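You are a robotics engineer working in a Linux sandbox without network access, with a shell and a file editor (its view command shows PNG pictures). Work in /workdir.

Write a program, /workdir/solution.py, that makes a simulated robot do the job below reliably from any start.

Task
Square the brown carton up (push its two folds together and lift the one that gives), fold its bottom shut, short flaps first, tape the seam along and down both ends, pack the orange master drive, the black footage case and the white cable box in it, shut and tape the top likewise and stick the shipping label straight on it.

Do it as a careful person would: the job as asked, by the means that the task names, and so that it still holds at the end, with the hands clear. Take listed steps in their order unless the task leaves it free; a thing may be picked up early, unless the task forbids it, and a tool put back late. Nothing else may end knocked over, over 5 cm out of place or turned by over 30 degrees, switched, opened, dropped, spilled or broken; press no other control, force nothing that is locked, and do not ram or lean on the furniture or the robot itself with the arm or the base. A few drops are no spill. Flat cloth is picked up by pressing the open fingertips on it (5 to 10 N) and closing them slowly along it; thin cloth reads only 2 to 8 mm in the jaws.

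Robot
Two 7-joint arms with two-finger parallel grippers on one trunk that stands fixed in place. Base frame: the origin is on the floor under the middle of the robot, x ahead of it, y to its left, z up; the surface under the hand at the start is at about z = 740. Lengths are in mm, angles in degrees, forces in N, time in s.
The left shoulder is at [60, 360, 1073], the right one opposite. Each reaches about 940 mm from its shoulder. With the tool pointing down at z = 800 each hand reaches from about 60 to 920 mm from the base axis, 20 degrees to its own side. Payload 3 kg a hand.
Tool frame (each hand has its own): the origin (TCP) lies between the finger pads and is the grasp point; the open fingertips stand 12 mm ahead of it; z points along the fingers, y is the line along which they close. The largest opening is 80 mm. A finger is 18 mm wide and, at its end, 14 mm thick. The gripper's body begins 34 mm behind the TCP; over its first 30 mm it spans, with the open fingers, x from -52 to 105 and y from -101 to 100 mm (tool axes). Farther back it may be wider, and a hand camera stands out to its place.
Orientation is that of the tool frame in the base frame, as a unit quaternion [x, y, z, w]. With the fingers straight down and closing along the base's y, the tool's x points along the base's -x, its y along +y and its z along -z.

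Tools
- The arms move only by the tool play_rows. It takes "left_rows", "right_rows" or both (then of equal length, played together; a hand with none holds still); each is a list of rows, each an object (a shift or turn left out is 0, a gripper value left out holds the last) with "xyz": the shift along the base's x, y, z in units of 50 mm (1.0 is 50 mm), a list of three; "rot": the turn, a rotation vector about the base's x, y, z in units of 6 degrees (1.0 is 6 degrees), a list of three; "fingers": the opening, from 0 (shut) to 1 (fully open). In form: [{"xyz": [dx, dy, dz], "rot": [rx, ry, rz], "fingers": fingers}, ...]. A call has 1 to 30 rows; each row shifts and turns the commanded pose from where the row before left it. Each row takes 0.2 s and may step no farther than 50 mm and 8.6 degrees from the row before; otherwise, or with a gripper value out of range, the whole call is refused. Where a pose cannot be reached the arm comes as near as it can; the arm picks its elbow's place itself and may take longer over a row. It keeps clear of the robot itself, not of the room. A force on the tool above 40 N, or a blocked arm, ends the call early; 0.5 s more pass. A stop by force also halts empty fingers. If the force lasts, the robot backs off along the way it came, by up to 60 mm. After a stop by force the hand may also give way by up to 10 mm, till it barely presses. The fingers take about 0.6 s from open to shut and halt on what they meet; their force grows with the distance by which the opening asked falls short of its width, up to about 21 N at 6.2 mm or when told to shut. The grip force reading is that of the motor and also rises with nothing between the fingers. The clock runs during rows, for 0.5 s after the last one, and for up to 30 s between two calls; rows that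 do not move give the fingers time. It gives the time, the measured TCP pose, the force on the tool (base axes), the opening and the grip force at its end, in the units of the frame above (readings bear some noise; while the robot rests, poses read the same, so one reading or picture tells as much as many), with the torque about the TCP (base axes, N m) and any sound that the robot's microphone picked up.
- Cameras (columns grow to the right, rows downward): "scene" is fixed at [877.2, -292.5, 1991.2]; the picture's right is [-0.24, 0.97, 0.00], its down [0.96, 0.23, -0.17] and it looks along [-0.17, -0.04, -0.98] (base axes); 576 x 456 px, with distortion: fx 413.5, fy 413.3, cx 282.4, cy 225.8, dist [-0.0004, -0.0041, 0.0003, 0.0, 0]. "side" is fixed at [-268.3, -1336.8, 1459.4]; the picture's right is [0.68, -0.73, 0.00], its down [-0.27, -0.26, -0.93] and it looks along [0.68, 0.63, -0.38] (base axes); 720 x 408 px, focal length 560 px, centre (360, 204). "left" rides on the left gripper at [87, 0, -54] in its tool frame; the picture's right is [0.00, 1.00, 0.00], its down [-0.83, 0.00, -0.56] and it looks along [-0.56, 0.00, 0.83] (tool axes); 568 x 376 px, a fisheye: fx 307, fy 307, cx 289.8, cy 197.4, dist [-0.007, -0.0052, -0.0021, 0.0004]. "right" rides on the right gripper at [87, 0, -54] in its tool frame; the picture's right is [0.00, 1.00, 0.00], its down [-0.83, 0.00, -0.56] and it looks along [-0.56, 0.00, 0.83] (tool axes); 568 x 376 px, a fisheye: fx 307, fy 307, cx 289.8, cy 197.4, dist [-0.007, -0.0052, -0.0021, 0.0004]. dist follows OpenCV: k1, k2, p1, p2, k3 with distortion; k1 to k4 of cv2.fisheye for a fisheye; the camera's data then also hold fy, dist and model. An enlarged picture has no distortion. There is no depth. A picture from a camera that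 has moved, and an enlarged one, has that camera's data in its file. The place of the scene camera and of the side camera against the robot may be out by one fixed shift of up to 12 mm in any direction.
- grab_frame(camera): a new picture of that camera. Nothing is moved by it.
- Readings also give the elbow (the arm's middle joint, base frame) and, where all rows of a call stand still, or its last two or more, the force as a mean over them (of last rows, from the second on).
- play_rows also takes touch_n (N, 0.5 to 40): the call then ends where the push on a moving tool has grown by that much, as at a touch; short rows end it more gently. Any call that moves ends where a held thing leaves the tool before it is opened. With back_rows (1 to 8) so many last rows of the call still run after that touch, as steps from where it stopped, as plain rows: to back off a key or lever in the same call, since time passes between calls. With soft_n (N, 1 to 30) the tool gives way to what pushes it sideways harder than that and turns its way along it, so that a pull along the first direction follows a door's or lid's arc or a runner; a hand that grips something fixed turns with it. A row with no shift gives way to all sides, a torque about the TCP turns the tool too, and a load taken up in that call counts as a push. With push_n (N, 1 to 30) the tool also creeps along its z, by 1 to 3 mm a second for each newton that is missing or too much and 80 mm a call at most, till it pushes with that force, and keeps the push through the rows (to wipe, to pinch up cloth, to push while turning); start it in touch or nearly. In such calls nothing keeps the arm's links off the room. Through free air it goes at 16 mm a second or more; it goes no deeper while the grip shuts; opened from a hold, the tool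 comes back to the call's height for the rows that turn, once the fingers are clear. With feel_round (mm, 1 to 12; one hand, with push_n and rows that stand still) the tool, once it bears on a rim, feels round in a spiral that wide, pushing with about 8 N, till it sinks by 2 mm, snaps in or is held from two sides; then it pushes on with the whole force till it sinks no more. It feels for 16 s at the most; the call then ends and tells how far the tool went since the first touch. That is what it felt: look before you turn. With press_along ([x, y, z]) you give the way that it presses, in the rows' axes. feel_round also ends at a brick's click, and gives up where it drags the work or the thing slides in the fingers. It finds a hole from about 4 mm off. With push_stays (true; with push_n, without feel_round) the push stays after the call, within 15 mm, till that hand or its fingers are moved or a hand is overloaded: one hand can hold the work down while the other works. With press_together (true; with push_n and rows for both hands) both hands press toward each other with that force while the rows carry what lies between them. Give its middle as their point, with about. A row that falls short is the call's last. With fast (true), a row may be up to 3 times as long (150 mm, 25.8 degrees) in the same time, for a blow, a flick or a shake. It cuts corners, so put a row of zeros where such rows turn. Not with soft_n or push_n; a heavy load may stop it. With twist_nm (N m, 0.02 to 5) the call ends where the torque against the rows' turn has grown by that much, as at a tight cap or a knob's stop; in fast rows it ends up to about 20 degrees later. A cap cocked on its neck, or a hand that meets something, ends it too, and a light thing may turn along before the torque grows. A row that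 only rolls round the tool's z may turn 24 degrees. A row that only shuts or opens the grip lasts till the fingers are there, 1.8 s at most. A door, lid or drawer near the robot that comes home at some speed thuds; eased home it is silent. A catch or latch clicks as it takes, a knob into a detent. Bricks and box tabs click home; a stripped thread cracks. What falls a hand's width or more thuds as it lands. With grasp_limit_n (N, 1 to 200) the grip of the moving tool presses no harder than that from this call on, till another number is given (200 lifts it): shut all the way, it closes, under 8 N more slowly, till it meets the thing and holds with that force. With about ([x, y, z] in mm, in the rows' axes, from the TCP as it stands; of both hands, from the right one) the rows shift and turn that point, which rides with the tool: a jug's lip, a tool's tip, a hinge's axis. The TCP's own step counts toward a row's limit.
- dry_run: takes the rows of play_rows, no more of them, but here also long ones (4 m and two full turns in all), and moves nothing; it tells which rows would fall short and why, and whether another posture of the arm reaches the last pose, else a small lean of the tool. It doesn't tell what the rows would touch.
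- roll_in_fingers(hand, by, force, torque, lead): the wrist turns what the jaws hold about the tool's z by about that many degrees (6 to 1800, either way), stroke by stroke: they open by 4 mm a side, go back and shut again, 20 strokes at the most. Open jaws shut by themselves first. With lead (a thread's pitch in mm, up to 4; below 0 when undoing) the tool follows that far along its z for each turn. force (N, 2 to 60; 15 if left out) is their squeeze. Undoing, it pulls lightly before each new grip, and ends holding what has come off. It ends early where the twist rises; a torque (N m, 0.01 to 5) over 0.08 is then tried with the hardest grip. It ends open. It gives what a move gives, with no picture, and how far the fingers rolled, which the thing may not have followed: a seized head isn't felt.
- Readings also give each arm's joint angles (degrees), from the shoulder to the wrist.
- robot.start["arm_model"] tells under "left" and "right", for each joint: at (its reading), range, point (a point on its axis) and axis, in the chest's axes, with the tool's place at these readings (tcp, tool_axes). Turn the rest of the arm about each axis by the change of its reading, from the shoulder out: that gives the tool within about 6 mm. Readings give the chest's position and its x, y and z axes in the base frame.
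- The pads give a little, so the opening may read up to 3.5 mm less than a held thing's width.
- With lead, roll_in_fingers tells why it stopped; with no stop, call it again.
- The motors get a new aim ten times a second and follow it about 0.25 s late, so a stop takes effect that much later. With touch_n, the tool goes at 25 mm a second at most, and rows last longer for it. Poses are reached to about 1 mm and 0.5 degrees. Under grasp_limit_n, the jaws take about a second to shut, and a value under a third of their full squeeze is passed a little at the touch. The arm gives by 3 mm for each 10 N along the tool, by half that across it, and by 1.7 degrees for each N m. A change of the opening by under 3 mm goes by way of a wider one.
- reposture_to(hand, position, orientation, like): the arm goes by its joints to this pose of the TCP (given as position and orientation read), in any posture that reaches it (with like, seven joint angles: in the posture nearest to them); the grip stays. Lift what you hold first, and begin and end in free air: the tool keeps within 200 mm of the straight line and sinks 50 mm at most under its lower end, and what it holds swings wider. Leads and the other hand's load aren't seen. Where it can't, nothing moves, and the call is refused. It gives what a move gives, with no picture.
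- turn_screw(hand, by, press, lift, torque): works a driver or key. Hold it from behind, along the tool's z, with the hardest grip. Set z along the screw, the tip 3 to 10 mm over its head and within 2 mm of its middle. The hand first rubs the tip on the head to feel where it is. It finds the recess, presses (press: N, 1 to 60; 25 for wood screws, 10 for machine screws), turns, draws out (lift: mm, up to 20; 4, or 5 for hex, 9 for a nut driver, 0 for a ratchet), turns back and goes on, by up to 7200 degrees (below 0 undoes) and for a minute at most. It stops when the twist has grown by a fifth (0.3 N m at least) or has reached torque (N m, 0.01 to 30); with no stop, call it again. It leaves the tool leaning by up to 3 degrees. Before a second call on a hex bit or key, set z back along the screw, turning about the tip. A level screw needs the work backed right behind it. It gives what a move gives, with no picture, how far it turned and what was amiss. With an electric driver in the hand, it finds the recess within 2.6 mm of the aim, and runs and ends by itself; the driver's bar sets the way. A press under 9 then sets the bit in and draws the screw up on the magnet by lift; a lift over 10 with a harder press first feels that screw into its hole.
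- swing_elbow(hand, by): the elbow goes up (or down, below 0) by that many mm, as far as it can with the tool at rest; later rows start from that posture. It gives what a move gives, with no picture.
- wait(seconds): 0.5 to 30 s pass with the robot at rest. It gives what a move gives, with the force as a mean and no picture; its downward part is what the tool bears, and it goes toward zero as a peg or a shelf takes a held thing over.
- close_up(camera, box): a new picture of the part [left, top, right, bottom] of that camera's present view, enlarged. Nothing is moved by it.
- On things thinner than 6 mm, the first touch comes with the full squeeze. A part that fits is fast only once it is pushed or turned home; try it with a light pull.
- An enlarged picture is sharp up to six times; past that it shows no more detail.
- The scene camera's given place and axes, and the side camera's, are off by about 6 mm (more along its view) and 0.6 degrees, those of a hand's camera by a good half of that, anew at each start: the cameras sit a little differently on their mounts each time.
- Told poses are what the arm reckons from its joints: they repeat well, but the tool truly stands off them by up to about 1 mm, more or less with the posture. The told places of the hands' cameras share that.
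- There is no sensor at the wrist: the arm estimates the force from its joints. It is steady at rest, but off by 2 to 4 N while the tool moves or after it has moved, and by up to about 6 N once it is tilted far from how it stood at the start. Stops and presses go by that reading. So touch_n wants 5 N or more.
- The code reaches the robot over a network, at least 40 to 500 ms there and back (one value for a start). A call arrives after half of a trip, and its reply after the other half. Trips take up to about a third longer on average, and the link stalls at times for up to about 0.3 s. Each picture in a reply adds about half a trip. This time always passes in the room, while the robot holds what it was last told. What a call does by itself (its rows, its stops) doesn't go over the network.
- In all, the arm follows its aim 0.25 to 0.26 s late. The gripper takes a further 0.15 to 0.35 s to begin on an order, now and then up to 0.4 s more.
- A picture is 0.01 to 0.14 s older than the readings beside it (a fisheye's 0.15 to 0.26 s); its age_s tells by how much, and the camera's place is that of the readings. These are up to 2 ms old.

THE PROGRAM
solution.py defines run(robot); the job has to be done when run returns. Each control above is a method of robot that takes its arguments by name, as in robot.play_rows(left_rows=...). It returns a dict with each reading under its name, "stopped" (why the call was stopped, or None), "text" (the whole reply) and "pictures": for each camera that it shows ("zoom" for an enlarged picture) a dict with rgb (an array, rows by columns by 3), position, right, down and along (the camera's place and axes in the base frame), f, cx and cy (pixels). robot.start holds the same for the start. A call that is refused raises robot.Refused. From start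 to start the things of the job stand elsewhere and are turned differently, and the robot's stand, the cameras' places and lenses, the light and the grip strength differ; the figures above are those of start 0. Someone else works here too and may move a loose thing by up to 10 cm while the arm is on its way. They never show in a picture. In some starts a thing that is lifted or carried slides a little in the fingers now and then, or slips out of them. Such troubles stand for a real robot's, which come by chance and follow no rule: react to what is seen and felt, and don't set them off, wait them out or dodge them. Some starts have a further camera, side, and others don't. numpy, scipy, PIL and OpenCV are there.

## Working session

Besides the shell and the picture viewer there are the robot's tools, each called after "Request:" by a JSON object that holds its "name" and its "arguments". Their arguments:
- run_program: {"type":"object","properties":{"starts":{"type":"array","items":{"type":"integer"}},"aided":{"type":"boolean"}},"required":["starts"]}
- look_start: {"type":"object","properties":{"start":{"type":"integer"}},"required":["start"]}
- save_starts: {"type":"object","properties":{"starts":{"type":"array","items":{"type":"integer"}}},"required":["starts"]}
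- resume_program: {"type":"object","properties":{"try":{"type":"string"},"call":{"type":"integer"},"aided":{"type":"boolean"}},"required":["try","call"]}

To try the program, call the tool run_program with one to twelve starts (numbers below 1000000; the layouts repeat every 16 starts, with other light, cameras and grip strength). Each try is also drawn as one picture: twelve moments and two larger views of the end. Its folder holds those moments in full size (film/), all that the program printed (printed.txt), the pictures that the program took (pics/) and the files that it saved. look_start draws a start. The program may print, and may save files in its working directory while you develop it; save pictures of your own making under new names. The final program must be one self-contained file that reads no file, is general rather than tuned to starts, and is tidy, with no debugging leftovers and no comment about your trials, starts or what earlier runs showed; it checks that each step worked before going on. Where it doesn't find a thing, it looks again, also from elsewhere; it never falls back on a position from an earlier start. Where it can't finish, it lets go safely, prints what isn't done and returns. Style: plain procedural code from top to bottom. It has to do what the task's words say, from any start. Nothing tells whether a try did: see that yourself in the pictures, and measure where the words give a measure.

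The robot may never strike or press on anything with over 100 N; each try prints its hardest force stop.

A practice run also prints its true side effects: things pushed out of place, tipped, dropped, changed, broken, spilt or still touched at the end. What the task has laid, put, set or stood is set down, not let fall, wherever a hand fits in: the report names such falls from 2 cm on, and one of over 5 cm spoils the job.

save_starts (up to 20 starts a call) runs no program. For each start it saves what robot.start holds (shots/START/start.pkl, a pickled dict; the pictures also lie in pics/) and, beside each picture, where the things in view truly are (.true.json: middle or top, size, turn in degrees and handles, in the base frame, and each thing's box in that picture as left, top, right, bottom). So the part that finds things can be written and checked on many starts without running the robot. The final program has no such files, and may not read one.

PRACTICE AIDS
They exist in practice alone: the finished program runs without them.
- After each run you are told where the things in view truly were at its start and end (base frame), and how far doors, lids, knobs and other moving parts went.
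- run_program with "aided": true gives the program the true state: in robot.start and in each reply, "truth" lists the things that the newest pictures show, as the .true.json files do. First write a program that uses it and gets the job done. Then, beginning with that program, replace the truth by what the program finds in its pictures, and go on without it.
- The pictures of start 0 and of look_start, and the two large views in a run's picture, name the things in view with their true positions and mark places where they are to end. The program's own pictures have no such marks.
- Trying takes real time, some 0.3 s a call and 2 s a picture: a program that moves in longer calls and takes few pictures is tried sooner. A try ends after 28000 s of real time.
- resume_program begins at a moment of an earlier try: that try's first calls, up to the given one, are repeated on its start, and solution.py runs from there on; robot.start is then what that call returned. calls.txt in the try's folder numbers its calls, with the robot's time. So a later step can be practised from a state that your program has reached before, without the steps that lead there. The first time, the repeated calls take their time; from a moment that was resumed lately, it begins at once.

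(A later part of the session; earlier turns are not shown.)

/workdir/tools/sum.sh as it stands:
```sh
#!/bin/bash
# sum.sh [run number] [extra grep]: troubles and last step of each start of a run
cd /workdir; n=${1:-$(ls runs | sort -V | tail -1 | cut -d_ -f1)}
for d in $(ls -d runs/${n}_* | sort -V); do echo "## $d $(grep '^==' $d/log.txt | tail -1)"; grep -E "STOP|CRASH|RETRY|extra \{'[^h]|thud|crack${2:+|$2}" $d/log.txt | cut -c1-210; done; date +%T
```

Request:
{"name": "run_program", "arguments": {"starts": [16,17,18,19,20,22,23,24,25,26], "aided": true}}

```text
start 16: the program ran to its end; ended at 295 s after 137 calls; force stops 0; side effects: none; picture: runs/040_start16/film.png
truly, at the start (base frame, mm): brown carton middle [622.0, -117.0, 746.0], turned -90.0 degrees; orange master drive middle [541.0, 68.0, 755.0], turned -88.0 degrees; brown carton inside top [577.0, -117.0, 832.0], turned -90.0 degrees; black footage case middle [659.0, 233.0, 756.0], turned -94.0 degrees; white cable box middle [515.0, 262.0, 760.0], turned 152.0 degrees; shipping label middle [726.0, 109.0, 819.0], turned -90.0 degrees; brown carton back wall middle [622.0, -287.0, 756.0], turned to 178.0 degrees (shut 90.0, open 0.0); brown carton right wall middle [622.0, -322.0, 749.0], turned to 2.0 degrees (shut 90.0, open 0.0); brown carton back top flap middle [716.0, -286.0, 756.0], turned to 0.0 degrees (shut 90.0, open 0.0); brown carton back bottom flap middle [528.0, -287.0, 756.0], turned to 0.0 degrees (shut 90.0, open 0.0); green packing mat middle [637.0, -202.0, 742.0], turned -90.0 degrees; brown carton right bottom flap middle [532.0, -322.0, 749.0], turned to -0.0 degrees (shut 90.0, open 0.0); brown carton left wall middle [622.0, -82.0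, 753.0], turned to 2.0 degrees (shut 90.0, open 0.0); brown carton front top flap middle [715.0, -116.0, 746.0], turned to 0.0 degrees (shut 90.0, open 0.0); brown carton front bottom flap middle [528.0, -117.0, 746.0], turned to 0.0 degrees (shut 90.0, open 0.0); brown carton left top flap middle [711.0, -81.0, 753.0], turned to 0.0 degrees (shut 90.0, open 0.0)
truly, at the end (base frame, mm): brown carton middle [512.0, -195.0, 880.0], turned -63.0 degrees; orange master drive middle [541.0, 68.0, 755.0], turned -88.0 degrees; brown carton inside top [589.0, -155.0, 925.0], turned -63.0 degrees; black footage case middle [659.0, 233.0, 756.0], turned -94.0 degrees; white cable box middle [515.0, 262.0, 760.0], turned 152.0 degrees; shipping label middle [726.0, 109.0, 819.0], turned -90.0 degrees
truly, parts that move: brown carton back wall turns from 90 (shut) to 0 (open) degrees: 178 at the start, 47.5 to 178 on the way, 92.4 at the end; brown carton right wall turns from 90 (shut) to 0 (open) degrees: 2 at the start, 2 to 132.5 on the way, 87.6 at the end; brown carton back top flap turns from 90 (shut) to 0 (open) degrees: 0 at the start, 0 to 0.8 on the way, 0.8 at the end; brown carton back bottom flap turns from 90 (shut) to 0 (open) degrees: 0 at the start, 0 to 0 on the way, 0 at the end; brown carton right bottom flap turns from 90 (shut) to 0 (open) degrees: -0 at the start, -0 to 172 on the way, 110.3 at the end; brown carton left wall turns from 90 (shut) to 0 (open) degrees: 2 at the start, 2 to 132.5 on the way, 87.6 at the end; brown carton front top flap turns from 90 (shut) to 0 (open) degrees: 0 at the start, 0 to 0.6 on the way, 0.5 at the end; brown carton front bottom flap turns from 90 (shut) to 0 (open) degrees: 0 at the start, 0 to 0.3 on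 the way, 0.3 at the end
Could not fold the bottom shut: stopped in row 1 (right hand): the held thing left the tool; the commanded pose is now the measured one
Could not fold the bottom shut: stopped in row 1 (left hand): the held thing left the tool; the commanded pose is now the measured one
Could not fold the bottom shut: stopped in row 1 (left hand): the held thing left the tool; the commanded pose is now the measured one
Could not fold the bottom shut: stopped in row 1 (left hand): the held thing left the tool; the commanded pose is now the measured one
Not done: fold the bottom shut; tape the bottom; turn the carton over; pack the orange master drive; pack the black footage case; pack the white cable box; fold the top shut; tape the top; stick the label on

start 17: the program ran to its end; ended at 890 s after 352 calls; force stops 0; side effects: none; picture: runs/040_start17/film.png
truly, at the start (base frame, mm): brown carton middle [495.0, -250.0, 746.0], turned -14.0 degrees; orange master drive middle [476.0, -9.0, 755.0], turned -83.0 degrees; brown carton inside top [485.0, -293.0, 832.0], turned -14.0 degrees; black footage case middle [528.0, 154.0, 756.0], turned -98.0 degrees; white cable box middle [438.0, 287.0, 756.0], turned 83.0 degrees; shipping label middle [585.0, 40.0, 819.0], turned -90.0 degrees; brown carton front bottom flap middle [473.0, -341.0, 746.0], turned to 0.0 degrees (shut 90.0, open 0.0); brown carton left bottom flap middle [440.0, -329.0, 753.0], turned to 0.0 degrees (shut 90.0, open 0.0); green packing mat middle [495.0, -270.0, 742.0], turned -90.0 degrees; brown carton left wall middle [461.0, -242.0, 753.0], turned to 2.0 degrees (shut 90.0, open 0.0); brown carton back bottom flap middle [638.0, -382.0, 756.0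], turned to 0.0 degrees (shut 90.0, open 0.0); brown carton back wall middle [660.0, -291.0, 756.0], turned to 178.0 degrees (shut 90.0, open 0.0); brown carton right bottom flap middle [673.0, -387.0, 749.0], turned to -0.0 degrees (shut 90.0, open 0.0); brown carton front top flap middle [518.0, -159.0, 746.0], turned to 0.0 degrees (shut 90.0, open 0.0); brown carton left top flap middle [483.0, -154.0, 753.0], turned to 0.0 degrees (shut 90.0, open 0.0); brown carton back top flap middle [683.0, -200.0, 756.0], turned to 0.0 degrees (shut 90.0, open 0.0)
truly, at the end (base frame, mm): brown carton middle [564.0, -288.0, 796.0], turned -148.0 degrees; orange master drive middle [442.0, 20.0, 755.0], turned -83.0 degrees; brown carton inside top [518.0, -214.0, 752.0], turned -148.0 degrees; black footage case middle [528.0, 154.0, 756.0], turned -98.0 degrees; white cable box middle [438.0, 287.0, 756.0], turned 83.0 degrees; shipping label middle [585.0, 40.0, 819.0], turned -90.0 degrees
truly, parts that move: brown carton front bottom flap turns from 90 (shut) to 0 (open) degrees: 0 at the start, -0.2 to 90.5 on the way, 90.4 at the end; brown carton left bottom flap turns from 90 (shut) to 0 (open) degrees: 0 at the start, 0 to 172 on the way, 95.8 at the end; brown carton left wall turns from 90 (shut) to 0 (open) degrees: 2 at the start, 2 to 132.4 on the way, 87.8 at the end; brown carton back bottom flap turns from 90 (shut) to 0 (open) degrees: 0 at the start, 0 to 90.5 on the way, 90.3 at the end; brown carton back wall turns from 90 (shut) to 0 (open) degrees: 178 at the start, 47.6 to 178 on the way, 92.2 at the end; brown carton right bottom flap turns from 90 (shut) to 0 (open) degrees: -0 at the start, -0.1 to 169.6 on the way, 96 at the end; brown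 carton front top flap turns from 90 (shut) to 0 (open) degrees: 0 at the start, -0.3 to 1.2 on the way, -0.3 at the end; brown carton left top flap turns from 90 (shut) to 0 (open) degrees: 0 at the start, 0 to 0.3 on the way, 0.2 at the end
Could not fold the bottom shut: stopped in row 1 (left hand): the held thing left the tool; the commanded pose is now the measured one
Could not fold the bottom shut: stopped in row 1 (right hand): the held thing left the tool; the commanded pose is now the measured one
Could not pack the orange master drive: the orange master drive was moved meanwhile
Could not pack the orange master drive: the orange master drive was moved meanwhile
Could not pack the orange master drive: the orange master drive was moved meanwhile
Could not pack the orange master drive: the orange master drive was moved meanwhile
Not done: pack the orange master drive; pack the black footage case; pack the white cable box; fold the top shut; tape the top; stick the label on

start 18: the program ran to its end; ended at 677 s after 306 calls; force stops 0; side effects: none; picture: runs/040_start18/film.png
truly, at the start (base frame, mm): brown carton middle [580.0, -185.0, 746.0], turned -90.0 degrees; orange master drive middle [479.0, 10.0, 755.0], turned -115.0 degrees; brown carton inside top [535.0, -185.0, 832.0], turned -90.0 degrees; black footage case middle [448.0, 135.0, 756.0], turned 100.0 degrees; white cable box middle [568.0, 217.0, 759.0], turned 79.0 degrees; shipping label middle [685.0, 40.0, 819.0], turned -90.0 degrees; brown carton back bottom flap middle [486.0, -355.0, 756.0], turned to 0.0 degrees (shut 90.0, open 0.0); label feeder middle [711.0, 40.0, 781.0], turned -90.0 degrees; brown carton back wall middle [580.0, -355.0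, 756.0], turned to 178.0 degrees (shut 90.0, open 0.0); brown carton front bottom flap middle [486.0, -185.0, 746.0], turned to 0.0 degrees (shut 90.0, open 0.0); brown carton left bottom flap middle [490.0, -150.0, 753.0], turned to 0.0 degrees (shut 90.0, open 0.0); green packing mat middle [595.0, -270.0, 742.0], turned -90.0 degrees; brown carton left wall middle [580.0, -150.0, 753.0], turned to 2.0 degrees (shut 90.0, open 0.0); brown carton back top flap middle [674.0, -355.0, 756.0], turned to 0.0 degrees (shut 90.0, open 0.0); brown carton front top flap middle [674.0, -185.0, 746.0], turned to 0.0 degrees (shut 90.0, open 0.0); brown carton left top flap middle [670.0, -150.0, 753.0], turned to 0.0 degrees (shut 90.0, open 0.0)
truly, at the end (base frame, mm): brown carton middle [579.0, -277.0, 796.0], turned -148.0 degrees; orange master drive middle [540.0, -213.0, 759.0], turned -147.0 degrees; brown carton inside top [533.0, -203.0, 752.0], turned -148.0 degrees; black footage case middle [539.0, -213.0, 782.0], turned 32.0 degrees; white cable box middle [567.0, 218.0, 759.0], turned 79.0 degrees; shipping label middle [685.0, 40.0, 819.0], turned -90.0 degrees
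truly, parts that move: brown carton back bottom flap turns from 90 (shut) to 0 (open) degrees: 0 at the start, 0 to 90.4 on the way, 90 at the end; brown carton back wall turns from 90 (shut) to 0 (open) degrees: 178 at the start, 46.3 to 178 on the way, 92.2 at the end; brown carton front bottom flap turns from 90 (shut) to 0 (open) degrees: 0 at the start, -0.2 to 90.4 on the way, 90.2 at the end; brown carton left bottom flap turns from 90 (shut) to 0 (open) degrees: 0 at the start, 0 to 165.8 on the way, 90.2 at the end; brown carton left wall turns from 90 (shut) to 0 (open) degrees: 2 at the start, 2 to 133.7 on the way, 87.8 at the end; brown carton back top flap turns from 90 (shut) to 0 (open) degrees: 0 at the start, 0 to 2.2 on the way, 1.3 at the end; brown carton front top flap turns from 90 (shut) to 0 (open) degrees: 0 at the start, -0.4 to 1.2 on the way, -0.4 at the end; brown carton left top flap turns from 90 (shut) to 0 (open) degrees: 0 at the start, 0 to 0 on the way, 0 at the end
Could not pack the white cable box: the white cable box was moved meanwhile
Could not pack the white cable box: the white cable box was moved meanwhile
Could not pack the white cable box: the white cable box was moved meanwhile
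Could not pack the white cable box: the white cable box was moved meanwhile
Not done: pack the white cable box; fold the top shut; tape the top; stick the label on

start 19: the program ran to its end; ended at 563 s after 235 calls; force stops 1, the hardest at 40 N; side effects: none; picture: runs/040_start19/film.png
truly, at the start (base frame, mm): brown carton middle [492.0, -159.0, 746.0], turned -11.0 degrees; orange master drive middle [450.0, 100.0, 755.0], turned -88.0 degrees; brown carton inside top [484.0, -203.0, 832.0], turned -11.0 degrees; black footage case middle [576.0, 404.0, 752.0], turned 28.0 degrees; white cable box middle [407.0, 177.0, 760.0], turned -81.0 degrees; shipping label middle [635.0, 140.0, 819.0], turned -90.0 degrees; brown carton back bottom flap middle [642.0, -283.0, 756.0], turned to 0.0 degrees (shut 90.0, open 0.0); brown carton back wall middle [659.0, -190.0, 756.0], turned to 178.0 degrees (shut 90.0, open 0.0); brown carton right bottom flap middle [677.0, -285.0, 749.0], turned to -0.0 degrees (shut 90.0, open 0.0); green packing mat middle [545.0, -170.0, 742.0], turned -90.0 degrees; brown carton back top flap middle [677.0, -98.0, 756.0], turned to 0.0 degrees (shut 90.0, open 0.0); brown carton front bottom flap middle [475.0, -251.0, 746.0], turned to 0.0 degrees (shut 90.0, open 0.0); label feeder middle [661.0, 140.0, 781.0], turned -90.0 degrees; brown carton left bottom flap middle [441.0, -241.0, 753.0], turned to 0.0 degrees (shut 90.0, open 0.0); brown carton left wall middle [458.0, -152.0, 753.0], turned to 2.0 degrees (shut 90.0, open 0.0); brown carton front top flap middle [510.0, -67.0, 746.0], turned to 0.0 degrees (shut 90.0, open 0.0)
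truly, at the end (base frame, mm): brown carton middle [507.0, -189.0, 880.0], turned -67.0 degrees; orange master drive middle [450.0, 100.0, 755.0], turned -88.0 degrees; brown carton inside top [587.0, -155.0, 925.0], turned -67.0 degrees; black footage case middle [576.0, 404.0, 752.0], turned 28.0 degrees; white cable box middle [407.0, 177.0, 760.0], turned -81.0 degrees; shipping label middle [635.0, 140.0, 819.0], turned -90.0 degrees
truly, parts that move: brown carton back bottom flap turns from 90 (shut) to 0 (open) degrees: 0 at the start, 0 to 0.5 on the way, 0.2 at the end; brown carton back wall turns from 90 (shut) to 0 (open) degrees: 178 at the start, 47.4 to 178 on the way, 92.4 at the end; brown carton right bottom flap turns from 90 (shut) to 0 (open) degrees: -0 at the start, -0.1 to 170.5 on the way, 111.9 at the end; brown carton back top flap turns from 90 (shut) to 0 (open) degrees: 0 at the start, 0 to 0.9 on the way, 0.6 at the end; brown carton front bottom flap turns from 90 (shut) to 0 (open) degrees: 0 at the start, 0 to 0.2 on the way, 0.2 at the end; brown carton left bottom flap turns from 90 (shut) to 0 (open) degrees: 0 at the start, 0 to 172 on the way, 111.7 at the end; brown carton left wall turns from 90 (shut) to 0 (open) degrees: 2 at the start, 2 to 132.6 on the way, 87.6 at the end; brown carton front top flap turns from 90 (shut) to 0 (open) degrees: 0 at the start, 0 to 0.8 on the way, 0.8 at the end
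Could not square the carton up: stopped in row 5 (right hand): the force on the tool passed its limit at 40 N (the readings are from after the stop); the commanded pose is now the measured one
Could not square the carton up: the carton was moved meanwhile
Could not fold the bottom shut: stopped in row 1 (left hand): the held thing left the tool; the commanded pose is now the measured one
Could not fold the bottom shut: stopped in row 1 (right hand): the held thing left the tool; the commanded pose is now the measured one
Could not fold the bottom shut: stopped in row 1 (left hand): the held thing left the tool; the commanded pose is now the measured one
Could not fold the bottom shut: stopped in row 1 (right hand): the held thing left the tool; the commanded pose is now the measured one
Not done: fold the bottom shut; tape the bottom; turn the carton over; pack the orange master drive; pack the black footage case; pack the white cable box; fold the top shut; tape the top; stick the label on

start 20: the program ran to its end; ended at 743 s after 326 calls; force stops 0; side effects: none; picture: runs/040_start20/film.png
truly, at the start (base frame, mm): brown carton middle [656.0, -181.0, 746.0], turned -90.0 degrees; orange master drive middle [583.0, 24.0, 755.0], turned 96.0 degrees; brown carton inside top [611.0, -181.0, 832.0], turned -90.0 degrees; black footage case middle [567.0, 122.0, 756.0], turned -46.0 degrees; white cable box middle [644.0, 313.0, 758.0], turned 171.0 degrees; shipping label middle [785.0, 90.0, 819.0], turned -90.0 degrees; brown carton back bottom flap middle [562.0, -351.0, 756.0], turned to 0.0 degrees (shut 90.0, open 0.0); brown carton right bottom flap middle [565.0, -386.0, 749.0], turned to -0.0 degrees (shut 90.0, open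 0.0); brown carton back wall middle [655.0, -351.0, 756.0], turned to 178.0 degrees (shut 90.0, open 0.0); brown carton front bottom flap middle [562.0, -181.0, 746.0], turned to 0.0 degrees (shut 90.0, open 0.0); brown carton left bottom flap middle [566.0, -146.0, 753.0], turned to 0.0 degrees (shut 90.0, open 0.0); label feeder middle [811.0, 90.0, 781.0], turned -90.0 degrees; brown carton left wall middle [656.0, -146.0, 753.0], turned to 2.0 degrees (shut 90.0, open 0.0); green packing mat middle [695.0, -220.0, 742.0], turned -90.0 degrees; brown carton back top flap middle [749.0, -351.0, 756.0], turned to 0.0 degrees (shut 90.0, open 0.0); brown carton front top flap middle [750.0, -181.0, 746.0], turned to 0.0 degrees (shut 90.0, open 0.0)
truly, at the end (base frame, mm): brown carton middle [632.0, -336.0, 880.0], turned 14.0 degrees; orange master drive middle [583.0, 24.0, 755.0], turned 96.0 degrees; brown carton inside top [611.0, -252.0, 925.0], turned 14.0 degrees; black footage case middle [567.0, 122.0, 756.0], turned -46.0 degrees; white cable box middle [644.0, 314.0, 758.0], turned 171.0 degrees; shipping label middle [785.0, 90.0, 819.0], turned -90.0 degrees
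truly, parts that move: brown carton back bottom flap turns from 90 (shut) to 0 (open) degrees: 0 at the start, 0 to 90.3 on the way, 90.2 at the end; brown carton right bottom flap turns from 90 (shut) to 0 (open) degrees: -0 at the start, -0 to 167.6 on the way, 92.6 at the end; brown carton back wall turns from 90 (shut) to 0 (open) degrees: 178 at the start, 47.7 to 178 on the way, 92.2 at the end; brown carton front bottom flap turns from 90 (shut) to 0 (open) degrees: 0 at the start, -0.1 to 90.4 on the way, 90.3 at the end; brown carton left bottom flap turns from 90 (shut) to 0 (open) degrees: 0 at the start, 0 to 165.6 on the way, 91.9 at the end; brown carton left wall turns from 90 (shut) to 0 (open) degrees: 2 at the start, 2 to 132.3 on the way, 87.8 at the end; brown carton back top flap turns from 90 (shut) to 0 (open) degrees: 0 at the start, -0.2 to 1.9 on the way, 1.2 at the end; brown carton front top flap turns from 90 (shut) to 0 (open) degrees: 0 at the start, 0 to 1.8 on the way, 1.1 at the end
Could not tape the bottom: the tape does not hold the flaps
Could not tape the bottom: the tape does not hold the flaps
Could not tape the bottom: the tape does not hold the flaps
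Could not tape the bottom: the tape does not hold the flaps
Not done: tape the bottom; turn the carton over; pack the orange master drive; pack the black footage case; pack the white cable box; fold the top shut; tape the top; stick the label on

start 22: the program ran to its end; ended at 977 s after 454 calls; force stops 0; side effects: none; picture: runs/040_start22/film.png
truly, at the start (base frame, mm): brown carton middle [622.0, -134.0, 746.0], turned -91.0 degrees; orange master drive middle [555.0, 31.0, 755.0], turned 92.0 degrees; brown carton inside top [577.0, -134.0, 832.0], turned -91.0 degrees; black footage case middle [681.0, 229.0, 756.0], turned 10.0 degrees; white cable box middle [571.0, 170.0, 760.0], turned 35.0 degrees; shipping label middle [730.0, 89.0, 819.0], turned -91.0 degrees; brown carton back bottom flap middle [526.0, -303.0, 756.0], turned to 0.0 degrees (shut 90.0, open 0.0); brown carton right bottom flap middle [529.0, -338.0, 749.0], turned to -0.0 degrees (shut 90.0, open 0.0); label feeder middle [756.0, 89.0, 781.0], turned -91.0 degrees; brown carton back wall middle [620.0, -304.0, 756.0], turned to 178.0 degrees (shut 90.0, open 0.0); green packing mat middle [636.0, -220.0, 742.0], turned -91.0 degrees; brown carton back top flap middle [713.0, -306.0, 756.0], turned to 0.0 degrees (shut 90.0, open 0.0); brown carton front bottom flap middle [528.0, -133.0, 746.0], turned to 0.0 degrees (shut 90.0, open 0.0); brown carton left bottom flap middle [532.0, -98.0, 753.0], turned to 0.0 degrees (shut 90.0, open 0.0); brown carton left wall middle [622.0, -99.0, 753.0], turned to 2.0 degrees (shut 90.0, open 0.0); brown carton front top flap middle [716.0, -136.0, 746.0], turned to 0.0 degrees (shut 90.0, open 0.0)
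truly, at the end (base frame, mm): brown carton middle [617.0, -352.0, 796.0], turned -165.0 degrees; orange master drive middle [594.0, -282.0, 758.0], turned 15.0 degrees; brown carton inside top [594.0, -269.0, 752.0], turned -165.0 degrees; black footage case middle [594.0, -282.0, 781.0], turned 15.0 degrees; white cable box middle [594.0, -282.0, 809.0], turned 15.0 degrees; shipping label middle [584.0, -229.0, 849.0], turned -75.0 degrees
truly, parts that move: brown carton back bottom flap turns from 90 (shut) to 0 (open) degrees: 0 at the start, 0 to 90.3 on the way, 90 at the end; brown carton right bottom flap turns from 90 (shut) to 0 (open) degrees: -0 at the start, -0 to 165.3 on the way, 89.7 at the end; brown carton back wall turns from 90 (shut) to 0 (open) degrees: 178 at the start, 47.4 to 178 on the way, 92.2 at the end; brown carton back top flap turns from 90 (shut) to 0 (open) degrees: 0 at the start, 0 to 90.3 on the way, 90.2 at the end; brown carton front bottom flap turns from 90 (shut) to 0 (open) degrees: 0 at the start, -0.4 to 90.4 on the way, 90 at the end; brown carton left bottom flap turns from 90 (shut) to 0 (open) degrees: 0 at the start, 0 to 165 on the way, 89.7 at the end; brown carton left wall turns from 90 (shut) to 0 (open) degrees: 2 at the start, 2 to 132.6 on the way, 87.8 at the end; brown carton front top flap turns from 90 (shut) to 0 (open) degrees: 0 at the start, -0.3 to 90.4 on the way, 90.2 at the end

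start 23: the program ran to its end; ended at 658 s after 316 calls; force stops 0; side effects: none; picture: runs/040_start23/film.png
truly, at the start (base frame, mm): brown carton middle [530.0, -235.0, 746.0], turned -90.0 degrees; orange master drive middle [450.0, -50.0, 755.0], turned -88.0 degrees; brown carton inside top [485.0, -235.0, 832.0], turned -90.0 degrees; black footage case middle [477.0, 217.0, 752.0], turned -116.0 degrees; white cable box middle [441.0, 42.0, 760.0], turned -112.0 degrees; shipping label middle [635.0, -10.0, 819.0], turned -90.0 degrees; brown carton front bottom flap middle [436.0, -235.0, 746.0], turned to 0.0 degrees (shut 90.0, open 0.0); brown carton left bottom flap middle [440.0, -200.0, 753.0], turned to 0.0 degrees (shut 90.0, open 0.0); brown carton left wall middle [530.0, -200.0, 753.0], turned to 2.0 degrees (shut 90.0, open 0.0); brown carton back bottom flap middle [436.0, -405.0, 756.0], turned to 0.0 degrees (shut 90.0, open 0.0); green packing mat middle [545.0, -320.0, 742.0], turned -90.0 degrees; brown carton back wall middle [530.0, -405.0, 756.0], turned to 178.0 degrees (shut 90.0, open 0.0); brown carton right bottom flap middle [440.0, -440.0, 749.0], turned to -0.0 degrees (shut 90.0, open 0.0); label feeder middle [661.0, -10.0, 781.0], turned -90.0 degrees; brown carton left top flap middle [620.0, -200.0, 753.0], turned to 0.0 degrees (shut 90.0, open 0.0); brown carton front top flap middle [624.0, -235.0, 746.0], turned to 0.0 degrees (shut 90.0, open 0.0)
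truly, at the end (base frame, mm): brown carton middle [549.0, -297.0, 796.0], turned -148.0 degrees; orange master drive middle [690.0, 180.0, 754.0], turned -88.0 degrees; brown carton inside top [504.0, -223.0, 752.0], turned -148.0 degrees; black footage case middle [477.0, 217.0, 752.0], turned -116.0 degrees; white cable box middle [439.0, 55.0, 760.0], turned -112.0 degrees; shipping label middle [633.0, 7.0, 819.0], turned -90.0 degrees
truly, parts that move: brown carton front bottom flap turns from 90 (shut) to 0 (open) degrees: 0 at the start, 0 to 90.5 on the way, 90.4 at the end; brown carton left bottom flap turns from 90 (shut) to 0 (open) degrees: 0 at the start, 0 to 165.6 on the way, 95.6 at the end; brown carton left wall turns from 90 (shut) to 0 (open) degrees: 2 at the start, 2 to 132.6 on the way, 87.8 at the end; brown carton back bottom flap turns from 90 (shut) to 0 (open) degrees: 0 at the start, -0.2 to 90.4 on the way, 90.1 at the end; brown carton back wall turns from 90 (shut) to 0 (open) degrees: 178 at the start, 47.4 to 178 on the way, 92.2 at the end; brown carton right bottom flap turns from 90 (shut) to 0 (open) degrees: -0 at the start, -0 to 166.8 on the way, 91.4 at the end; brown carton left top flap turns from 90 (shut) to 0 (open) degrees: 0 at the start, 0 to 0 on the way, 0 at the end; brown carton front top flap turns from 90 (shut) to 0 (open) degrees: 0 at the start, -0.2 to 1.2 on the way, -0.2 at the end
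Could not fold the bottom shut: stopped in row 1 (right hand): the held thing left the tool; the commanded pose is now the measured one
Could not pack the orange master drive: the orange master drive was moved meanwhile
Could not pack the orange master drive: the orange master drive was moved meanwhile
Could not pack the orange master drive: the orange master drive was moved meanwhile
Could not pack the orange master drive: the orange master drive was moved meanwhile
Not done: pack the orange master drive; pack the black footage case; pack the white cable box; fold the top shut; tape the top; stick the label on

start 24: the program ran to its end; ended at 307 s after 146 calls; force stops 0; side effects: none; picture: runs/040_start24/film.png
truly, at the start (base frame, mm): brown carton middle [580.0, -85.0, 746.0], turned -90.0 degrees; orange master drive middle [551.0, 86.0, 755.0], turned -73.0 degrees; brown carton inside top [535.0, -85.0, 832.0], turned -90.0 degrees; black footage case middle [429.0, 150.0, 756.0], turned 177.0 degrees; white cable box middle [518.0, 364.0, 758.0], turned -146.0 degrees; shipping label middle [685.0, 140.0, 819.0], turned -90.0 degrees; label feeder middle [711.0, 140.0, 781.0], turned -90.0 degrees; brown carton back wall middle [580.0, -255.0, 756.0], turned to 178.0 degrees (shut 90.0, open 0.0); green packing mat middle [595.0, -170.0, 742.0], turned -90.0 degrees; brown carton left wall middle [580.0, -50.0, 753.0], turned to 2.0 degrees (shut 90.0, open 0.0); brown carton back top flap middle [674.0, -255.0, 756.0], turned to 0.0 degrees (shut 90.0, open 0.0); brown carton back bottom flap middle [486.0, -255.0, 756.0], turned to 0.0 degrees (shut 90.0, open 0.0); brown carton right wall middle [580.0, -290.0,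 749.0], turned to 2.0 degrees (shut 90.0, open 0.0); brown carton front top flap middle [674.0, -85.0, 746.0], turned to 0.0 degrees (shut 90.0, open 0.0); brown carton front bottom flap middle [486.0, -85.0, 746.0], turned to 0.0 degrees (shut 90.0, open 0.0); brown carton left top flap middle [670.0, -50.0, 753.0], turned to 0.0 degrees (shut 90.0, open 0.0)
truly, at the end (base frame, mm): brown carton middle [511.0, -167.0, 880.0], turned -61.0 degrees; orange master drive middle [551.0, 86.0, 755.0], turned -73.0 degrees; brown carton inside top [587.0, -125.0, 925.0], turned -61.0 degrees; black footage case middle [429.0, 150.0, 756.0], turned 177.0 degrees; white cable box middle [518.0, 364.0, 758.0], turned -146.0 degrees; shipping label middle [685.0, 140.0, 819.0], turned -90.0 degrees
truly, parts that move: brown carton back wall turns from 90 (shut) to 0 (open) degrees: 178 at the start, 47.5 to 178 on the way, 92.3 at the end; brown carton left wall turns from 90 (shut) to 0 (open) degrees: 2 at the start, 2 to 132.5 on the way, 87.7 at the end; brown carton back top flap turns from 90 (shut) to 0 (open) degrees: 0 at the start, 0 to 0.6 on the way, 0.6 at the end; brown carton back bottom flap turns from 90 (shut) to 0 (open) degrees: 0 at the start, 0 to 0 on the way, 0 at the end; brown carton right wall turns from 90 (shut) to 0 (open) degrees: 2 at the start, 2 to 132.5 on the way, 87.7 at the end; brown carton front top flap turns from 90 (shut) to 0 (open) degrees: 0 at the start, 0 to 0.7 on the way, 0.6 at the end; brown carton front bottom flap turns from 90 (shut) to 0 (open) degrees: 0 at the start, 0 to 0.3 on the way, 0.2 at the end; brown carton left top flap turns from 90 (shut) to 0 (open) degrees: 0 at the start, 0 to 0 on the way, 0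 at the end
Could not fold the bottom shut: stopped in row 1 (left hand): the held thing left the tool; the commanded pose is now the measured one
Could not fold the bottom shut: stopped in row 1 (left hand): the held thing left the tool; the commanded pose is now the measured one
Could not fold the bottom shut: stopped in row 1 (left hand): the held thing left the tool; the commanded pose is now the measured one
Could not fold the bottom shut: stopped in row 1 (left hand): the held thing left the tool; the commanded pose is now the measured one
Not done: fold the bottom shut; tape the bottom; turn the carton over; pack the orange master drive; pack the black footage case; pack the white cable box; fold the top shut; tape the top; stick the label on

start 25: the program ran to its end; ended at 544 s after 237 calls; force stops 0; side effects: none; picture: runs/040_start25/film.png
truly, at the start (base frame, mm): brown carton middle [610.0, -265.0, 746.0], turned -51.0 degrees; orange master drive middle [420.0, -108.0, 755.0], turned 125.0 degrees; brown carton inside top [575.0, -293.0, 832.0], turned -51.0 degrees; black footage case middle [624.0, 120.0, 756.0], turned 117.0 degrees; white cable box middle [403.0, 155.0, 760.0], turned -160.0 degrees; shipping label middle [635.0, -10.0, 819.0], turned -90.0 degrees; brown carton front bottom flap middle [537.0, -325.0, 746.0], turned to 0.0 degrees (shut 90.0, open 0.0); brown carton left bottom flap middle [518.0, -295.0, 753.0], turned to 0.0 degrees (shut 90.0, open 0.0); green packing mat middle [545.0, -320.0, 742.0], turned -90.0 degrees; brown carton left wall middle [588.0, -238.0, 753.0], turned to 2.0 degrees (shut 90.0, open 0.0); brown carton back bottom flap middle [645.0, -456.0, 756.0], turned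 to 0.0 degrees (shut 90.0, open 0.0); brown carton back wall middle [718.0, -397.0, 756.0], turned to 178.0 degrees (shut 90.0, open 0.0); brown carton right bottom flap middle [670.0, -481.0, 749.0], turned to -0.0 degrees (shut 90.0, open 0.0); brown carton left top flap middle [657.0, -181.0, 753.0], turned to 0.0 degrees (shut 90.0, open 0.0); brown carton front top flap middle [683.0, -206.0, 746.0], turned to 0.0 degrees (shut 90.0, open 0.0); brown carton back top flap middle [790.0, -337.0, 756.0], turned to 0.0 degrees (shut 90.0, open 0.0)
truly, at the end (base frame, mm): brown carton middle [601.0, -358.0, 880.0], turned 12.0 degrees; orange master drive middle [498.0, -46.0, 755.0], turned 125.0 degrees; brown carton inside top [583.0, -273.0, 925.0], turned 12.0 degrees; black footage case middle [624.0, 120.0, 756.0], turned 117.0 degrees; white cable box middle [403.0, 155.0, 760.0], turned -160.0 degrees; shipping label middle [635.0, -10.0, 819.0], turned -90.0 degrees
truly, parts that move: brown carton front bottom flap turns from 90 (shut) to 0 (open) degrees: 0 at the start, -0.1 to 90.4 on the way, 53.5 at the end; brown carton left bottom flap turns from 90 (shut) to 0 (open) degrees: 0 at the start, 0 to 166.5 on the way, 94.5 at the end; brown carton left wall turns from 90 (shut) to 0 (open) degrees: 2 at the start, 2 to 132.7 on the way, 88.1 at the end; brown carton back bottom flap turns from 90 (shut) to 0 (open) degrees: 0 at the start, 0 to 90.4 on the way, 53.5 at the end; brown carton back wall turns from 90 (shut) to 0 (open) degrees: 178 at the start, 47.3 to 178 on the way, 91.9 at the end; brown carton right bottom flap turns from 90 (shut) to 0 (open) degrees: -0 at the start, -0 to 167 on the way, 94.7 at the end; brown carton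 left top flap turns from 90 (shut) to 0 (open) degrees: 0 at the start, 0 to 0.3 on the way, 0.2 at the end; brown carton front top flap turns from 90 (shut) to 0 (open) degrees: 0 at the start, -0.1 to 1.3 on the way, 0.6 at the end
Could not tape the bottom: stopped in row 26 (right hand): the held thing left the tool; the commanded pose is now the measured one
Could not tape the bottom: the tape gun is not to be seen
Could not tape the bottom: the tape gun is not to be seen
Could not tape the bottom: the tape gun is not to be seen
Not done: tape the bottom; turn the carton over; pack the orange master drive; pack the black footage case; pack the white cable box; fold the top shut; tape the top; stick the label on

start 26: the program ran to its end; ended at 520 s after 264 calls; force stops 4, the hardest at 58 N; side effects: none; picture: runs/040_start26/film.png
truly, at the start (base frame, mm): brown carton middle [573.0, -72.0, 746.0], turned -90.0 degrees; orange master drive middle [647.0, 309.0, 755.0], turned -77.0 degrees; brown carton inside top [529.0, -71.0, 832.0], turned -90.0 degrees; black footage case middle [522.0, 105.0, 756.0], turned -113.0 degrees; white cable box middle [448.0, 305.0, 760.0], turned -24.0 degrees; shipping label middle [679.0, 153.0, 819.0], turned -90.0 degrees; brown carton back wall middle [572.0, -242.0, 756.0], turned to 178.0 degrees (shut 90.0, open 0.0); green packing mat middle [588.0, -157.0, 742.0], turned -90.0 degrees; brown carton back bottom flap middle [478.0, -241.0, 756.0], turned to 0.0 degrees (shut 90.0, open 0.0); brown carton left wall middle [573.0, -37.0, 753.0], turned to 2.0 degrees (shut 90.0, open 0.0); brown carton front bottom flap middle [479.0, -71.0, 746.0], turned to 0.0 degrees (shut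 90.0, open 0.0); brown carton left bottom flap middle [483.0, -36.0, 753.0], turned to 0.0 degrees (shut 90.0, open 0.0); brown carton right wall middle [572.0, -277.0, 749.0], turned to 2.0 degrees (shut 90.0, open 0.0); brown carton back top flap middle [666.0, -242.0, 756.0], turned to 0.0 degrees (shut 90.0, open 0.0); brown carton right bottom flap middle [482.0, -276.0, 749.0], turned to -0.0 degrees (shut 90.0, open 0.0); brown carton front top flap middle [667.0, -72.0, 746.0], turned to 0.0 degrees (shut 90.0, open 0.0)
truly, at the end (base frame, mm): brown carton middle [612.0, -342.0, 880.0], turned 16.0 degrees; orange master drive middle [659.0, 331.0, 754.0], turned -78.0 degrees; brown carton inside top [588.0, -259.0, 925.0], turned 16.0 degrees; black footage case middle [522.0, 105.0, 756.0], turned -113.0 degrees; white cable box middle [448.0, 305.0, 760.0], turned -24.0 degrees; shipping label middle [680.0, 153.0, 819.0], turned -90.0 degrees
truly, parts that move: brown carton back wall turns from 90 (shut) to 0 (open) degrees: 178 at the start, 47.2 to 178 on the way, 92.1 at the end; brown carton back bottom flap turns from 90 (shut) to 0 (open) degrees: 0 at the start, 0 to 90.3 on the way, 90.1 at the end; brown carton left wall turns from 90 (shut) to 0 (open) degrees: 2 at the start, 2 to 132.8 on the way, 87.9 at the end; brown carton front bottom flap turns from 90 (shut) to 0 (open) degrees: 0 at the start, -0.2 to 90.4 on the way, 90.2 at the end; brown carton left bottom flap turns from 90 (shut) to 0 (open) degrees: 0 at the start, 0 to 164.4 on the way, 91.1 at the end; brown carton right wall turns from 90 (shut) to 0 (open) degrees: 2 at the start, 2 to 132.8 on the way, 87.9 at the end; brown carton back top flap turns from 90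 (shut) to 0 (open) degrees: 0 at the start, 0 to 2.1 on the way, 1.6 at the end; brown carton right bottom flap turns from 90 (shut) to 0 (open) degrees: -0 at the start, -0 to 165 on the way, 91.8 at the end
Could not pack the orange master drive: stopped in row 6 (right hand): the force on the tool passed its limit at 54 N (the readings are from after the stop); the commanded pose is now the measured one
Could not pack the orange master drive: stopped in row 6 (right hand): the force on the tool passed its limit at 58 N (the readings are from after the stop); the commanded pose is now the measured one
Could not pack the orange master drive: stopped in row 6 (right hand): the force on the tool passed its limit at 45 N (the readings are from after the stop); the commanded pose is now the measured one
Could not pack the orange master drive: stopped in row 6 (right hand): the force on the tool passed its limit at 45 N (the readings are from after the stop); the commanded pose is now the measured one
Not done: pack the orange master drive; pack the black footage case; pack the white cable box; fold the top shut; tape the top; stick the label on
```

```bash
cd /workdir; tools/sum.sh 040 "hand sees|inside|released|tape end|rips|bared|label match|in hand" | grep -v "held thing left" | cut -c1-150
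```

```text
## runs/040_start16 == 3 fold the bottom shut [call 66] t=148.7 real=139
## runs/040_start17 == 6 pack the orange master drive [call 266] t=677.6 real=924
rips 14 snaps 1
   tape end -1 warm 0.31,-0.32 bright -0.04,0.11
   tape end 1 warm 0.25,-0.26 bright -0.09,0.05
   hand sees 0.66@-5,2
   hand sees 0.54@-2,6
RETRY [299] Unfinished('the orange master drive was moved meanwhile') require:111 < check_item:1090 < carry_item:1102 < pack_item:1210 < succeeds:1344
   hand sees 0.51@-2,6
RETRY [314] Unfinished('the orange master drive was moved meanwhile') require:111 < check_item:1090 < carry_item:1102 < pack_item:1210 < succeeds:1344
   hand sees 0.51@-2,7
RETRY [329] Unfinished('the orange master drive was moved meanwhile') require:111 < check_item:1090 < carry_item:1102 < pack_item:1210 < succeeds:1344
   hand sees 0.54@-2,7
RETRY [344] Unfinished('the orange master drive was moved meanwhile') require:111 < check_item:1090 < carry_item:1102 < pack_item:1210 < succeeds:1344
## runs/040_start18 == 8 pack the white cable box [call 240] t=555.7 real=779
rips 14 snaps 1
   tape end -1 warm 0.56,-0.58 bright -0.22,0.23
   tape end 1 warm 0.22,-0.23 bright -0.09,0.02
   hand sees 0.78@-1,-3
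   hand sees 0.71@-3,0
[219] released 0.62@-1,-2 |l 545,-222,796 F0,0,-2 o68 bb90 fb90 lb90 rb90 rw88 
   inside -3,-2 c0.69
   hand sees 0.93@-1,-2
   hand sees 0.78@-4,-1
[238] released 0.76@-1,-3 |l 544,-223,820 F0,1,-1 o62 bb90 fb90 lb90 rb90 rw88 
   inside -1,7 c0.47
   hand sees 0.62@-1,-4
   hand sees 0.44@-3,-2
RETRY [250] Unfinished('the white cable box was moved meanwhile') require:111 < check_item:1090 < carry_item:1105 < pack_item:1210 < succeeds:1344
   hand sees 0.61@-2,-3
   hand sees 0.43@-2,-3
RETRY [266] Unfinished('the white cable box was moved meanwhile') require:111 < check_item:1090 < carry_item:1105 < pack_item:1210 < succeeds:1344
   hand sees 0.61@0,-3
   hand sees 0.42@-3,-2
RETRY [282] Unfinished('the white cable box was moved meanwhile') require:111 < check_item:1090 < carry_item:1105 < pack_item:1210 < succeeds:1344
   hand sees 0.61@-1,-3
   hand sees 0.42@-3,-2
RETRY [298] Unfinished('the white cable box was moved meanwhile') require:111 < check_item:1090 < carry_item:1105 < pack_item:1210 < succeeds:1344
## runs/040_start19 == 3 fold the bottom shut [call 164] t=403.9 real=441
   [73] STOP stopped in row 5 (right hand): the force on the tool passed its limit at 40 N (the readings are from after the stop); th
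RETRY [73] Unfinished('stopped in row 5 (right hand): the force on the tool passed its limit at 40 N (the readings are from after the stop); the comma
   [91] bared 42
RETRY [91] Unfinished('the carton was moved meanwhile') require:111 < check_unmoved:468 < drag_flat_carton:738 < square_up:809 < succeeds:1344
## runs/040_start20 == 4 tape the bottom [call 111] t=239.5 real=249
rips 14 snaps 1
RETRY [156] Unfinished('the tape does not hold the flaps') require:111 < tape_seam:1066 < succeeds:1344
rips 14 snaps 1
RETRY [210] Unfinished('the tape does not hold the flaps') require:111 < tape_seam:1066 < succeeds:1344
rips 15 snaps 1
RETRY [264] Unfinished('the tape does not hold the flaps') require:111 < tape_seam:1066 < succeeds:1344
rips 16 snaps 1
RETRY [318] Unfinished('the tape does not hold the flaps') require:111 < tape_seam:1066 < succeeds:1344
## runs/040_start22 == 11 stick the label on [call 408] t=883.2 real=1485
rips 14 snaps 1
   tape end -1 warm 0.57,-0.58 bright -0.20,0.23
   tape end 1 warm 0.21,-0.21 bright -0.08,0.01
   hand sees 0.79@0,2
   hand sees 0.72@-2,1
[223] released 0.81@-2,1 |l 531,61,795 F-1,-3,0 o68 bb90 lb90 rb90 rw88 
   inside 0,0 c1.07
   hand sees 0.80@0,2
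   hand sees 0.72@-3,1
[257] released 0.61@-1,1 |l 574,-194,798 F-0,-1,0 o68 bb90 fb90 lb90 rb90 rw88 
   inside 3,2 c0.86
   hand sees 0.89@0,1
   hand sees 0.80@-2,0
[276] released 0.78@-1,1 |l 573,-194,823 F0,-0,-0 o62 bb90 fb90 lb90 rb90 rw88 
   inside -2,11 c0.44
   hand sees 0.63@-1,0
   hand sees 0.59@-2,0
[294] released 0.68@-1,1 |l 574,-194,852 F-1,-0,1 o64 bb90 fb90 lb90 rb90 
   inside 2,2 c0.70
rips 16 snaps 3
   tape end -1 warm 0.58,-0.58 bright -0.23,0.23
   tape end 1 warm 0.54,-0.53 bright -0.32,0.23
in hand [52.2  0.5  0.1 13.6] 0.33446569854989855
[438] released |l 522,-245,894 F1,-2,-1 o9 |r 630,-240,865 d-0,0,3 F-2,-0,8 bb90 bt90 ft90 lb90 lt93 rt93 rw88 
label match 0.97 0
## runs/040_start23 == 6 pack the orange master drive [call 207] t=468.2 real=613
rips 15 snaps 1
   tape end -1 warm 0.42,-0.43 bright -0.14,0.16
   tape end 1 warm 0.19,-0.19 bright -0.03,-0.02
   hand sees 0.74@-1,2
   hand sees 0.68@1,1
   hand sees 0.62@1,1
[235] released 0.75@-2,2 |l 701,178,795 F-0,1,0 o68 bb90 
   inside -3,0 c1.00
   hand sees 0.54@1,1
RETRY [260] Unfinished('the orange master drive was moved meanwhile') require:111 < check_item:1090 < carry_item:1102 < pack_item:1210 < succeeds:1344
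   hand sees 0.55@1,2
RETRY [275] Unfinished('the orange master drive was moved meanwhile') require:111 < check_item:1090 < carry_item:1102 < pack_item:1210 < succeeds:1344
   hand sees 0.54@1,2
RETRY [290] Unfinished('the orange master drive was moved meanwhile') require:111 < check_item:1090 < carry_item:1102 < pack_item:1210 < succeeds:1344
   hand sees 0.59@-1,1
   hand sees 0.46@2,2
RETRY [308] Unfinished('the orange master drive was moved meanwhile') require:111 < check_item:1090 < carry_item:1105 < pack_item:1210 < succeeds:1344
## runs/040_start24 == 3 fold the bottom shut [call 83] t=182.1 real=177
## runs/040_start25 == 4 tape the bottom [call 172] t=410.9 real=481
   hand sees 0.76@-6,-2
   hand sees 0.55@-9,0
[38] released 0.74@-9,-2 |l 422,-68,793 F-0,-1,-1 o68  
   inside -3,-6 c0.85
RETRY [201] Unfinished('the tape gun is not to be seen') looks:452 < find_gun:514 < tape_seam:1064 < succeeds:1344
RETRY [215] Unfinished('the tape gun is not to be seen') looks:452 < find_gun:514 < tape_seam:1064 < succeeds:1344
RETRY [229] Unfinished('the tape gun is not to be seen') looks:452 < find_gun:514 < tape_seam:1064 < succeeds:1344
## runs/040_start26 == 6 pack the orange master drive [call 188] t=402.1 real=568
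rips 14 snaps 1
   tape end -1 warm 0.54,-0.59 bright -0.18,0.26
   tape end 1 warm 0.28,-0.28 bright -0.06,0.03
   hand sees 0.68@-1,-2
   [208] STOP stopped in row 6 (right hand): the force on the tool passed its limit at 54 N (the readings are from after the stop); th
RETRY [208] Unfinished('stopped in row 6 (right hand): the force on the tool passed its limit at 54 N (the readings are from after the stop); the comm
   [224] STOP stopped in row 6 (right hand): the force on the tool passed its limit at 58 N (the readings are from after the stop); th
RETRY [224] Unfinished('stopped in row 6 (right hand): the force on the tool passed its limit at 58 N (the readings are from after the stop); the comm
   [240] STOP stopped in row 6 (right hand): the force on the tool passed its limit at 45 N (the readings are from after the stop); th
RETRY [240] Unfinished('stopped in row 6 (right hand): the force on the tool passed its limit at 45 N (the readings are from after the stop); the comm
   [256] STOP stopped in row 6 (right hand): the force on the tool passed its limit at 45 N (the readings are from after the stop); th
RETRY [256] Unfinished('stopped in row 6 (right hand): the force on the tool passed its limit at 45 N (the readings are from after the stop); the comm
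19:53:01
```

```bash
cd /workdir && sed -n '/^== 3/,$p' runs/040_start16/log.txt | cut -c1-330 | head -24; sed -n '/^== 3/,/^== 4/p' runs/040_start23/log.txt | cut -c1-330 | head -16; sed -n '/^== 4/,$p' runs/040_start25/log.txt | cut -c1-300 | head -14; grep -n "fingers(12\|fingers(80, \*" runs/040_start16/solution.py
```

```text
== 3 fold the bottom shut [call 66] t=148.7 real=139
[67] carton 596.0,-223.0,-75.1,1.2 c0.28,0.22 yaw -75.0 
   [73] STOP stopped in row 1 (right hand): the held thing left the tool; the commanded pose is now the measured one
RETRY [73] Unfinished('stopped in row 1 (right hand): the held thing left the tool; the commanded pose is now the measured one') require:111 < move:166 < fingers:180 < fold_short_flaps:916 < fold_shut:954 < succeeds:1344
[73] then |l 593,-99,903 F0,-3,-0 o16 q3,42,42,100,-28,38,70 |r 654,-332,900 F-2,4,-3 o10 q-29,26,31,115,1,46,-16 lb162 rb172 rw90 
[83] carton 597.1,-205.2,-72.6,2.6 c0.22,0.28 yaw -73.0 
   [89] STOP stopped in row 1 (left hand): the held thing left the tool; the commanded pose is now the measured one
RETRY [89] Unfinished('stopped in row 1 (left hand): the held thing left the tool; the commanded pose is now the measured one') require:111 < move:166 < fingers:180 < fold_short_flaps:916 < fold_shut:954 < succeeds:1344
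[89] then |l 588,-82,901 F-1,0,-1 o13 q1,40,42,104,-28,36,72 |r 661,-312,900 F-2,2,-1 o12 q-28,27,31,113,0,48,-17 lb166 rb169 rw89 
[99] carton 596.0,-189.5,-69.2,2.7 c0.23,0.28 yaw -69.0 
[105] bent |l 580,-66,901 d-0,2,-0 F-0,1,-1 o13 |r 664,-291,901 d-2,0,0 F-1,0,-1 o13 lb166 rb167 rw89 
   [109] STOP stopped in row 1 (left hand): the held thing left the tool; the commanded pose is now the measured one
RETRY [109] Unfinished('stopped in row 1 (left hand): the held thing left the tool; the commanded pose is now the measured one') require:111 < move:166 < fingers:180 < fold_short_flaps:916 < fold_shut:954 < succeeds:1344
[109] then |l 580,-66,900 F1,-3,-3 o10 q-2,38,43,108,-30,35,76 |r 665,-292,900 F-1,3,1 o14 q-27,29,33,111,-3,49,-16 lb172 rb168 rw88 
[119] carton 594.3,-173.7,-65.6,2.8 c0.23,0.28 yaw -66.0 
[125] bent |l 571,-52,901 F-1,2,-1 o13 |r 670,-271,901 F1,-2,-1 o13 lb165 rb168 rw89 
   [129] STOP stopped in row 1 (left hand): the held thing left the tool; the commanded pose is now the measured one
RETRY [129] Unfinished('stopped in row 1 (left hand): the held thing left the tool; the commanded pose is now the measured one') require:111 < move:166 < fingers:180 < fold_short_flaps:916 < fold_shut:954 < succeeds:1344
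[129] then |l 570,-51,901 F1,-1,-2 o10 q-3,35,43,112,-30,33,80 |r 670,-272,901 F-0,4,-1 o10 q-26,30,34,109,-4,50,-16 lb172 rb172 rw88 
== 3 fold the bottom shut [call 67] t=149.4 real=141
[68] carton 596.6,-295.1,-82.2,2.2 c0.30,0.23 yaw -83.0 
   [74] STOP stopped in row 1 (right hand): the held thing left the tool; the commanded pose is now the measured one
RETRY [74] Unfinished('stopped in row 1 (right hand): the held thing left the tool; the commanded pose is now the measured one') require:111 < move:166 < fingers:180 < fold_short_flaps:916 < fold_shut:954 < succeeds:1344
[74] then |l 609,-172,901 F2,-2,1 o13 q12,53,41,81,-29,47,63 |r 641,-410,900 F1,1,1 o14 q-35,24,28,117,4,46,-19 lb165 rb166 rw91 
[84] carton 603.0,-278.4,-78.9,3.3 c0.23,0.30 yaw -79.0 
[90] bent |l 608,-155,901 F0,0,-0 o13 |r 654,-391,901 F0,1,0 o14 lb165 rb166 rw89 
[94] bent |l 607,-155,900 F-1,2,2 o13 |r 655,-391,901 F2,-1,0 o13 lb166 rb167 rw88 
[102] carton 603.5,-278.8,-76.7,3.1 c0.30,0.21 yaw -77.0 
[106] pinched |r 519,-299,997 F-1,0,0 o3 lb100 rb96 rw88 
[107] slid |r 612,-354,997 F-0,-0,-0 o3 lb100 rb96 rw88 
[113] carton 589.8,-270.0,14.4,1.0 c0.29 yaw 15.0 
[117] 20 |l 571,-196,1003 d-0,1,-2 F-1,7,-0 |r 608,-346,1004 d-0,-4,-0 F3,-6,-1 bb22 fb21 lb100 rb96 rw88 
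[122] 90 |l 582,-242,949 d-1,0,2 F-1,4,6 |r 597,-300,948 d0,-2,1 F0,-4,3 bb89 fb90 lb100 rb96 rw88 
[129] carton 590.6,-270.0,14.3,0.5 c0.26,0.16 yaw 15.0 
== 4 tape the bottom [call 129] t=280.5 real=291
== 4 tape the bottom [call 172] t=410.9 real=481
[173] carton 593.6,-274.0,14.5,3.7 c0.25,0.26 yaw 15.0 
[179] held |l 521,-289,947 d-1,0,8 F-0,-1,14 o75 q55,42,2,83,-34,34,60 bb90 bt3 fb90 lb95 rb95 rw88 
[185] grasp |r 535,-688,768 F1,-2,1 o22 bb90 fb90 lb95 rb95 
   [187] STOP stopped in row 26 (right hand): the held thing left the tool; the commanded pose is now the measured one
RETRY [187] Unfinished('stopped in row 26 (right hand): the held thing left the tool; the commanded pose is now the measured one') require:111 < move:166 < go:172 < roller:993 < run_tape:1003 < tape_seam:1065 < succeeds:1344
[187] then |l 522,-289,951 d-1,-0,12 F-2,-2,8 o76 q55,42,2,83,-33,34,60 |r 671,-351,1159 F1,2,1 q-37,35,24,82,64,113,63 bb87 fb86 lb95 rb95 rw88 
[197] carton 587.2,-273.3,12.0,3.0 c0.27,0.26 yaw 12.0 
   LOOK AGAIN tape gun
   LOOK AGAIN tape gun
RETRY [201] Unfinished('the tape gun is not to be seen') looks:452 < find_gun:514 < tape_seam:1064 < succeeds:1344
[201] then |l 150,740,1120 F-1,-1,-1 q-76,-30,-1,141,-0,69,-1 |r 545,-509,1131 F1,-0,-1 q-45,4,31,103,-7,93,-13 bb54 fb54 lb94 rb95 rw88 
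[211] carton 587.1,-273.5,12.0,2.9 c0.27,0.26 yaw 12.0 
   LOOK AGAIN tape gun
916:        fingers(12, *SIDE)
918:        fingers(80, *SIDE)
```

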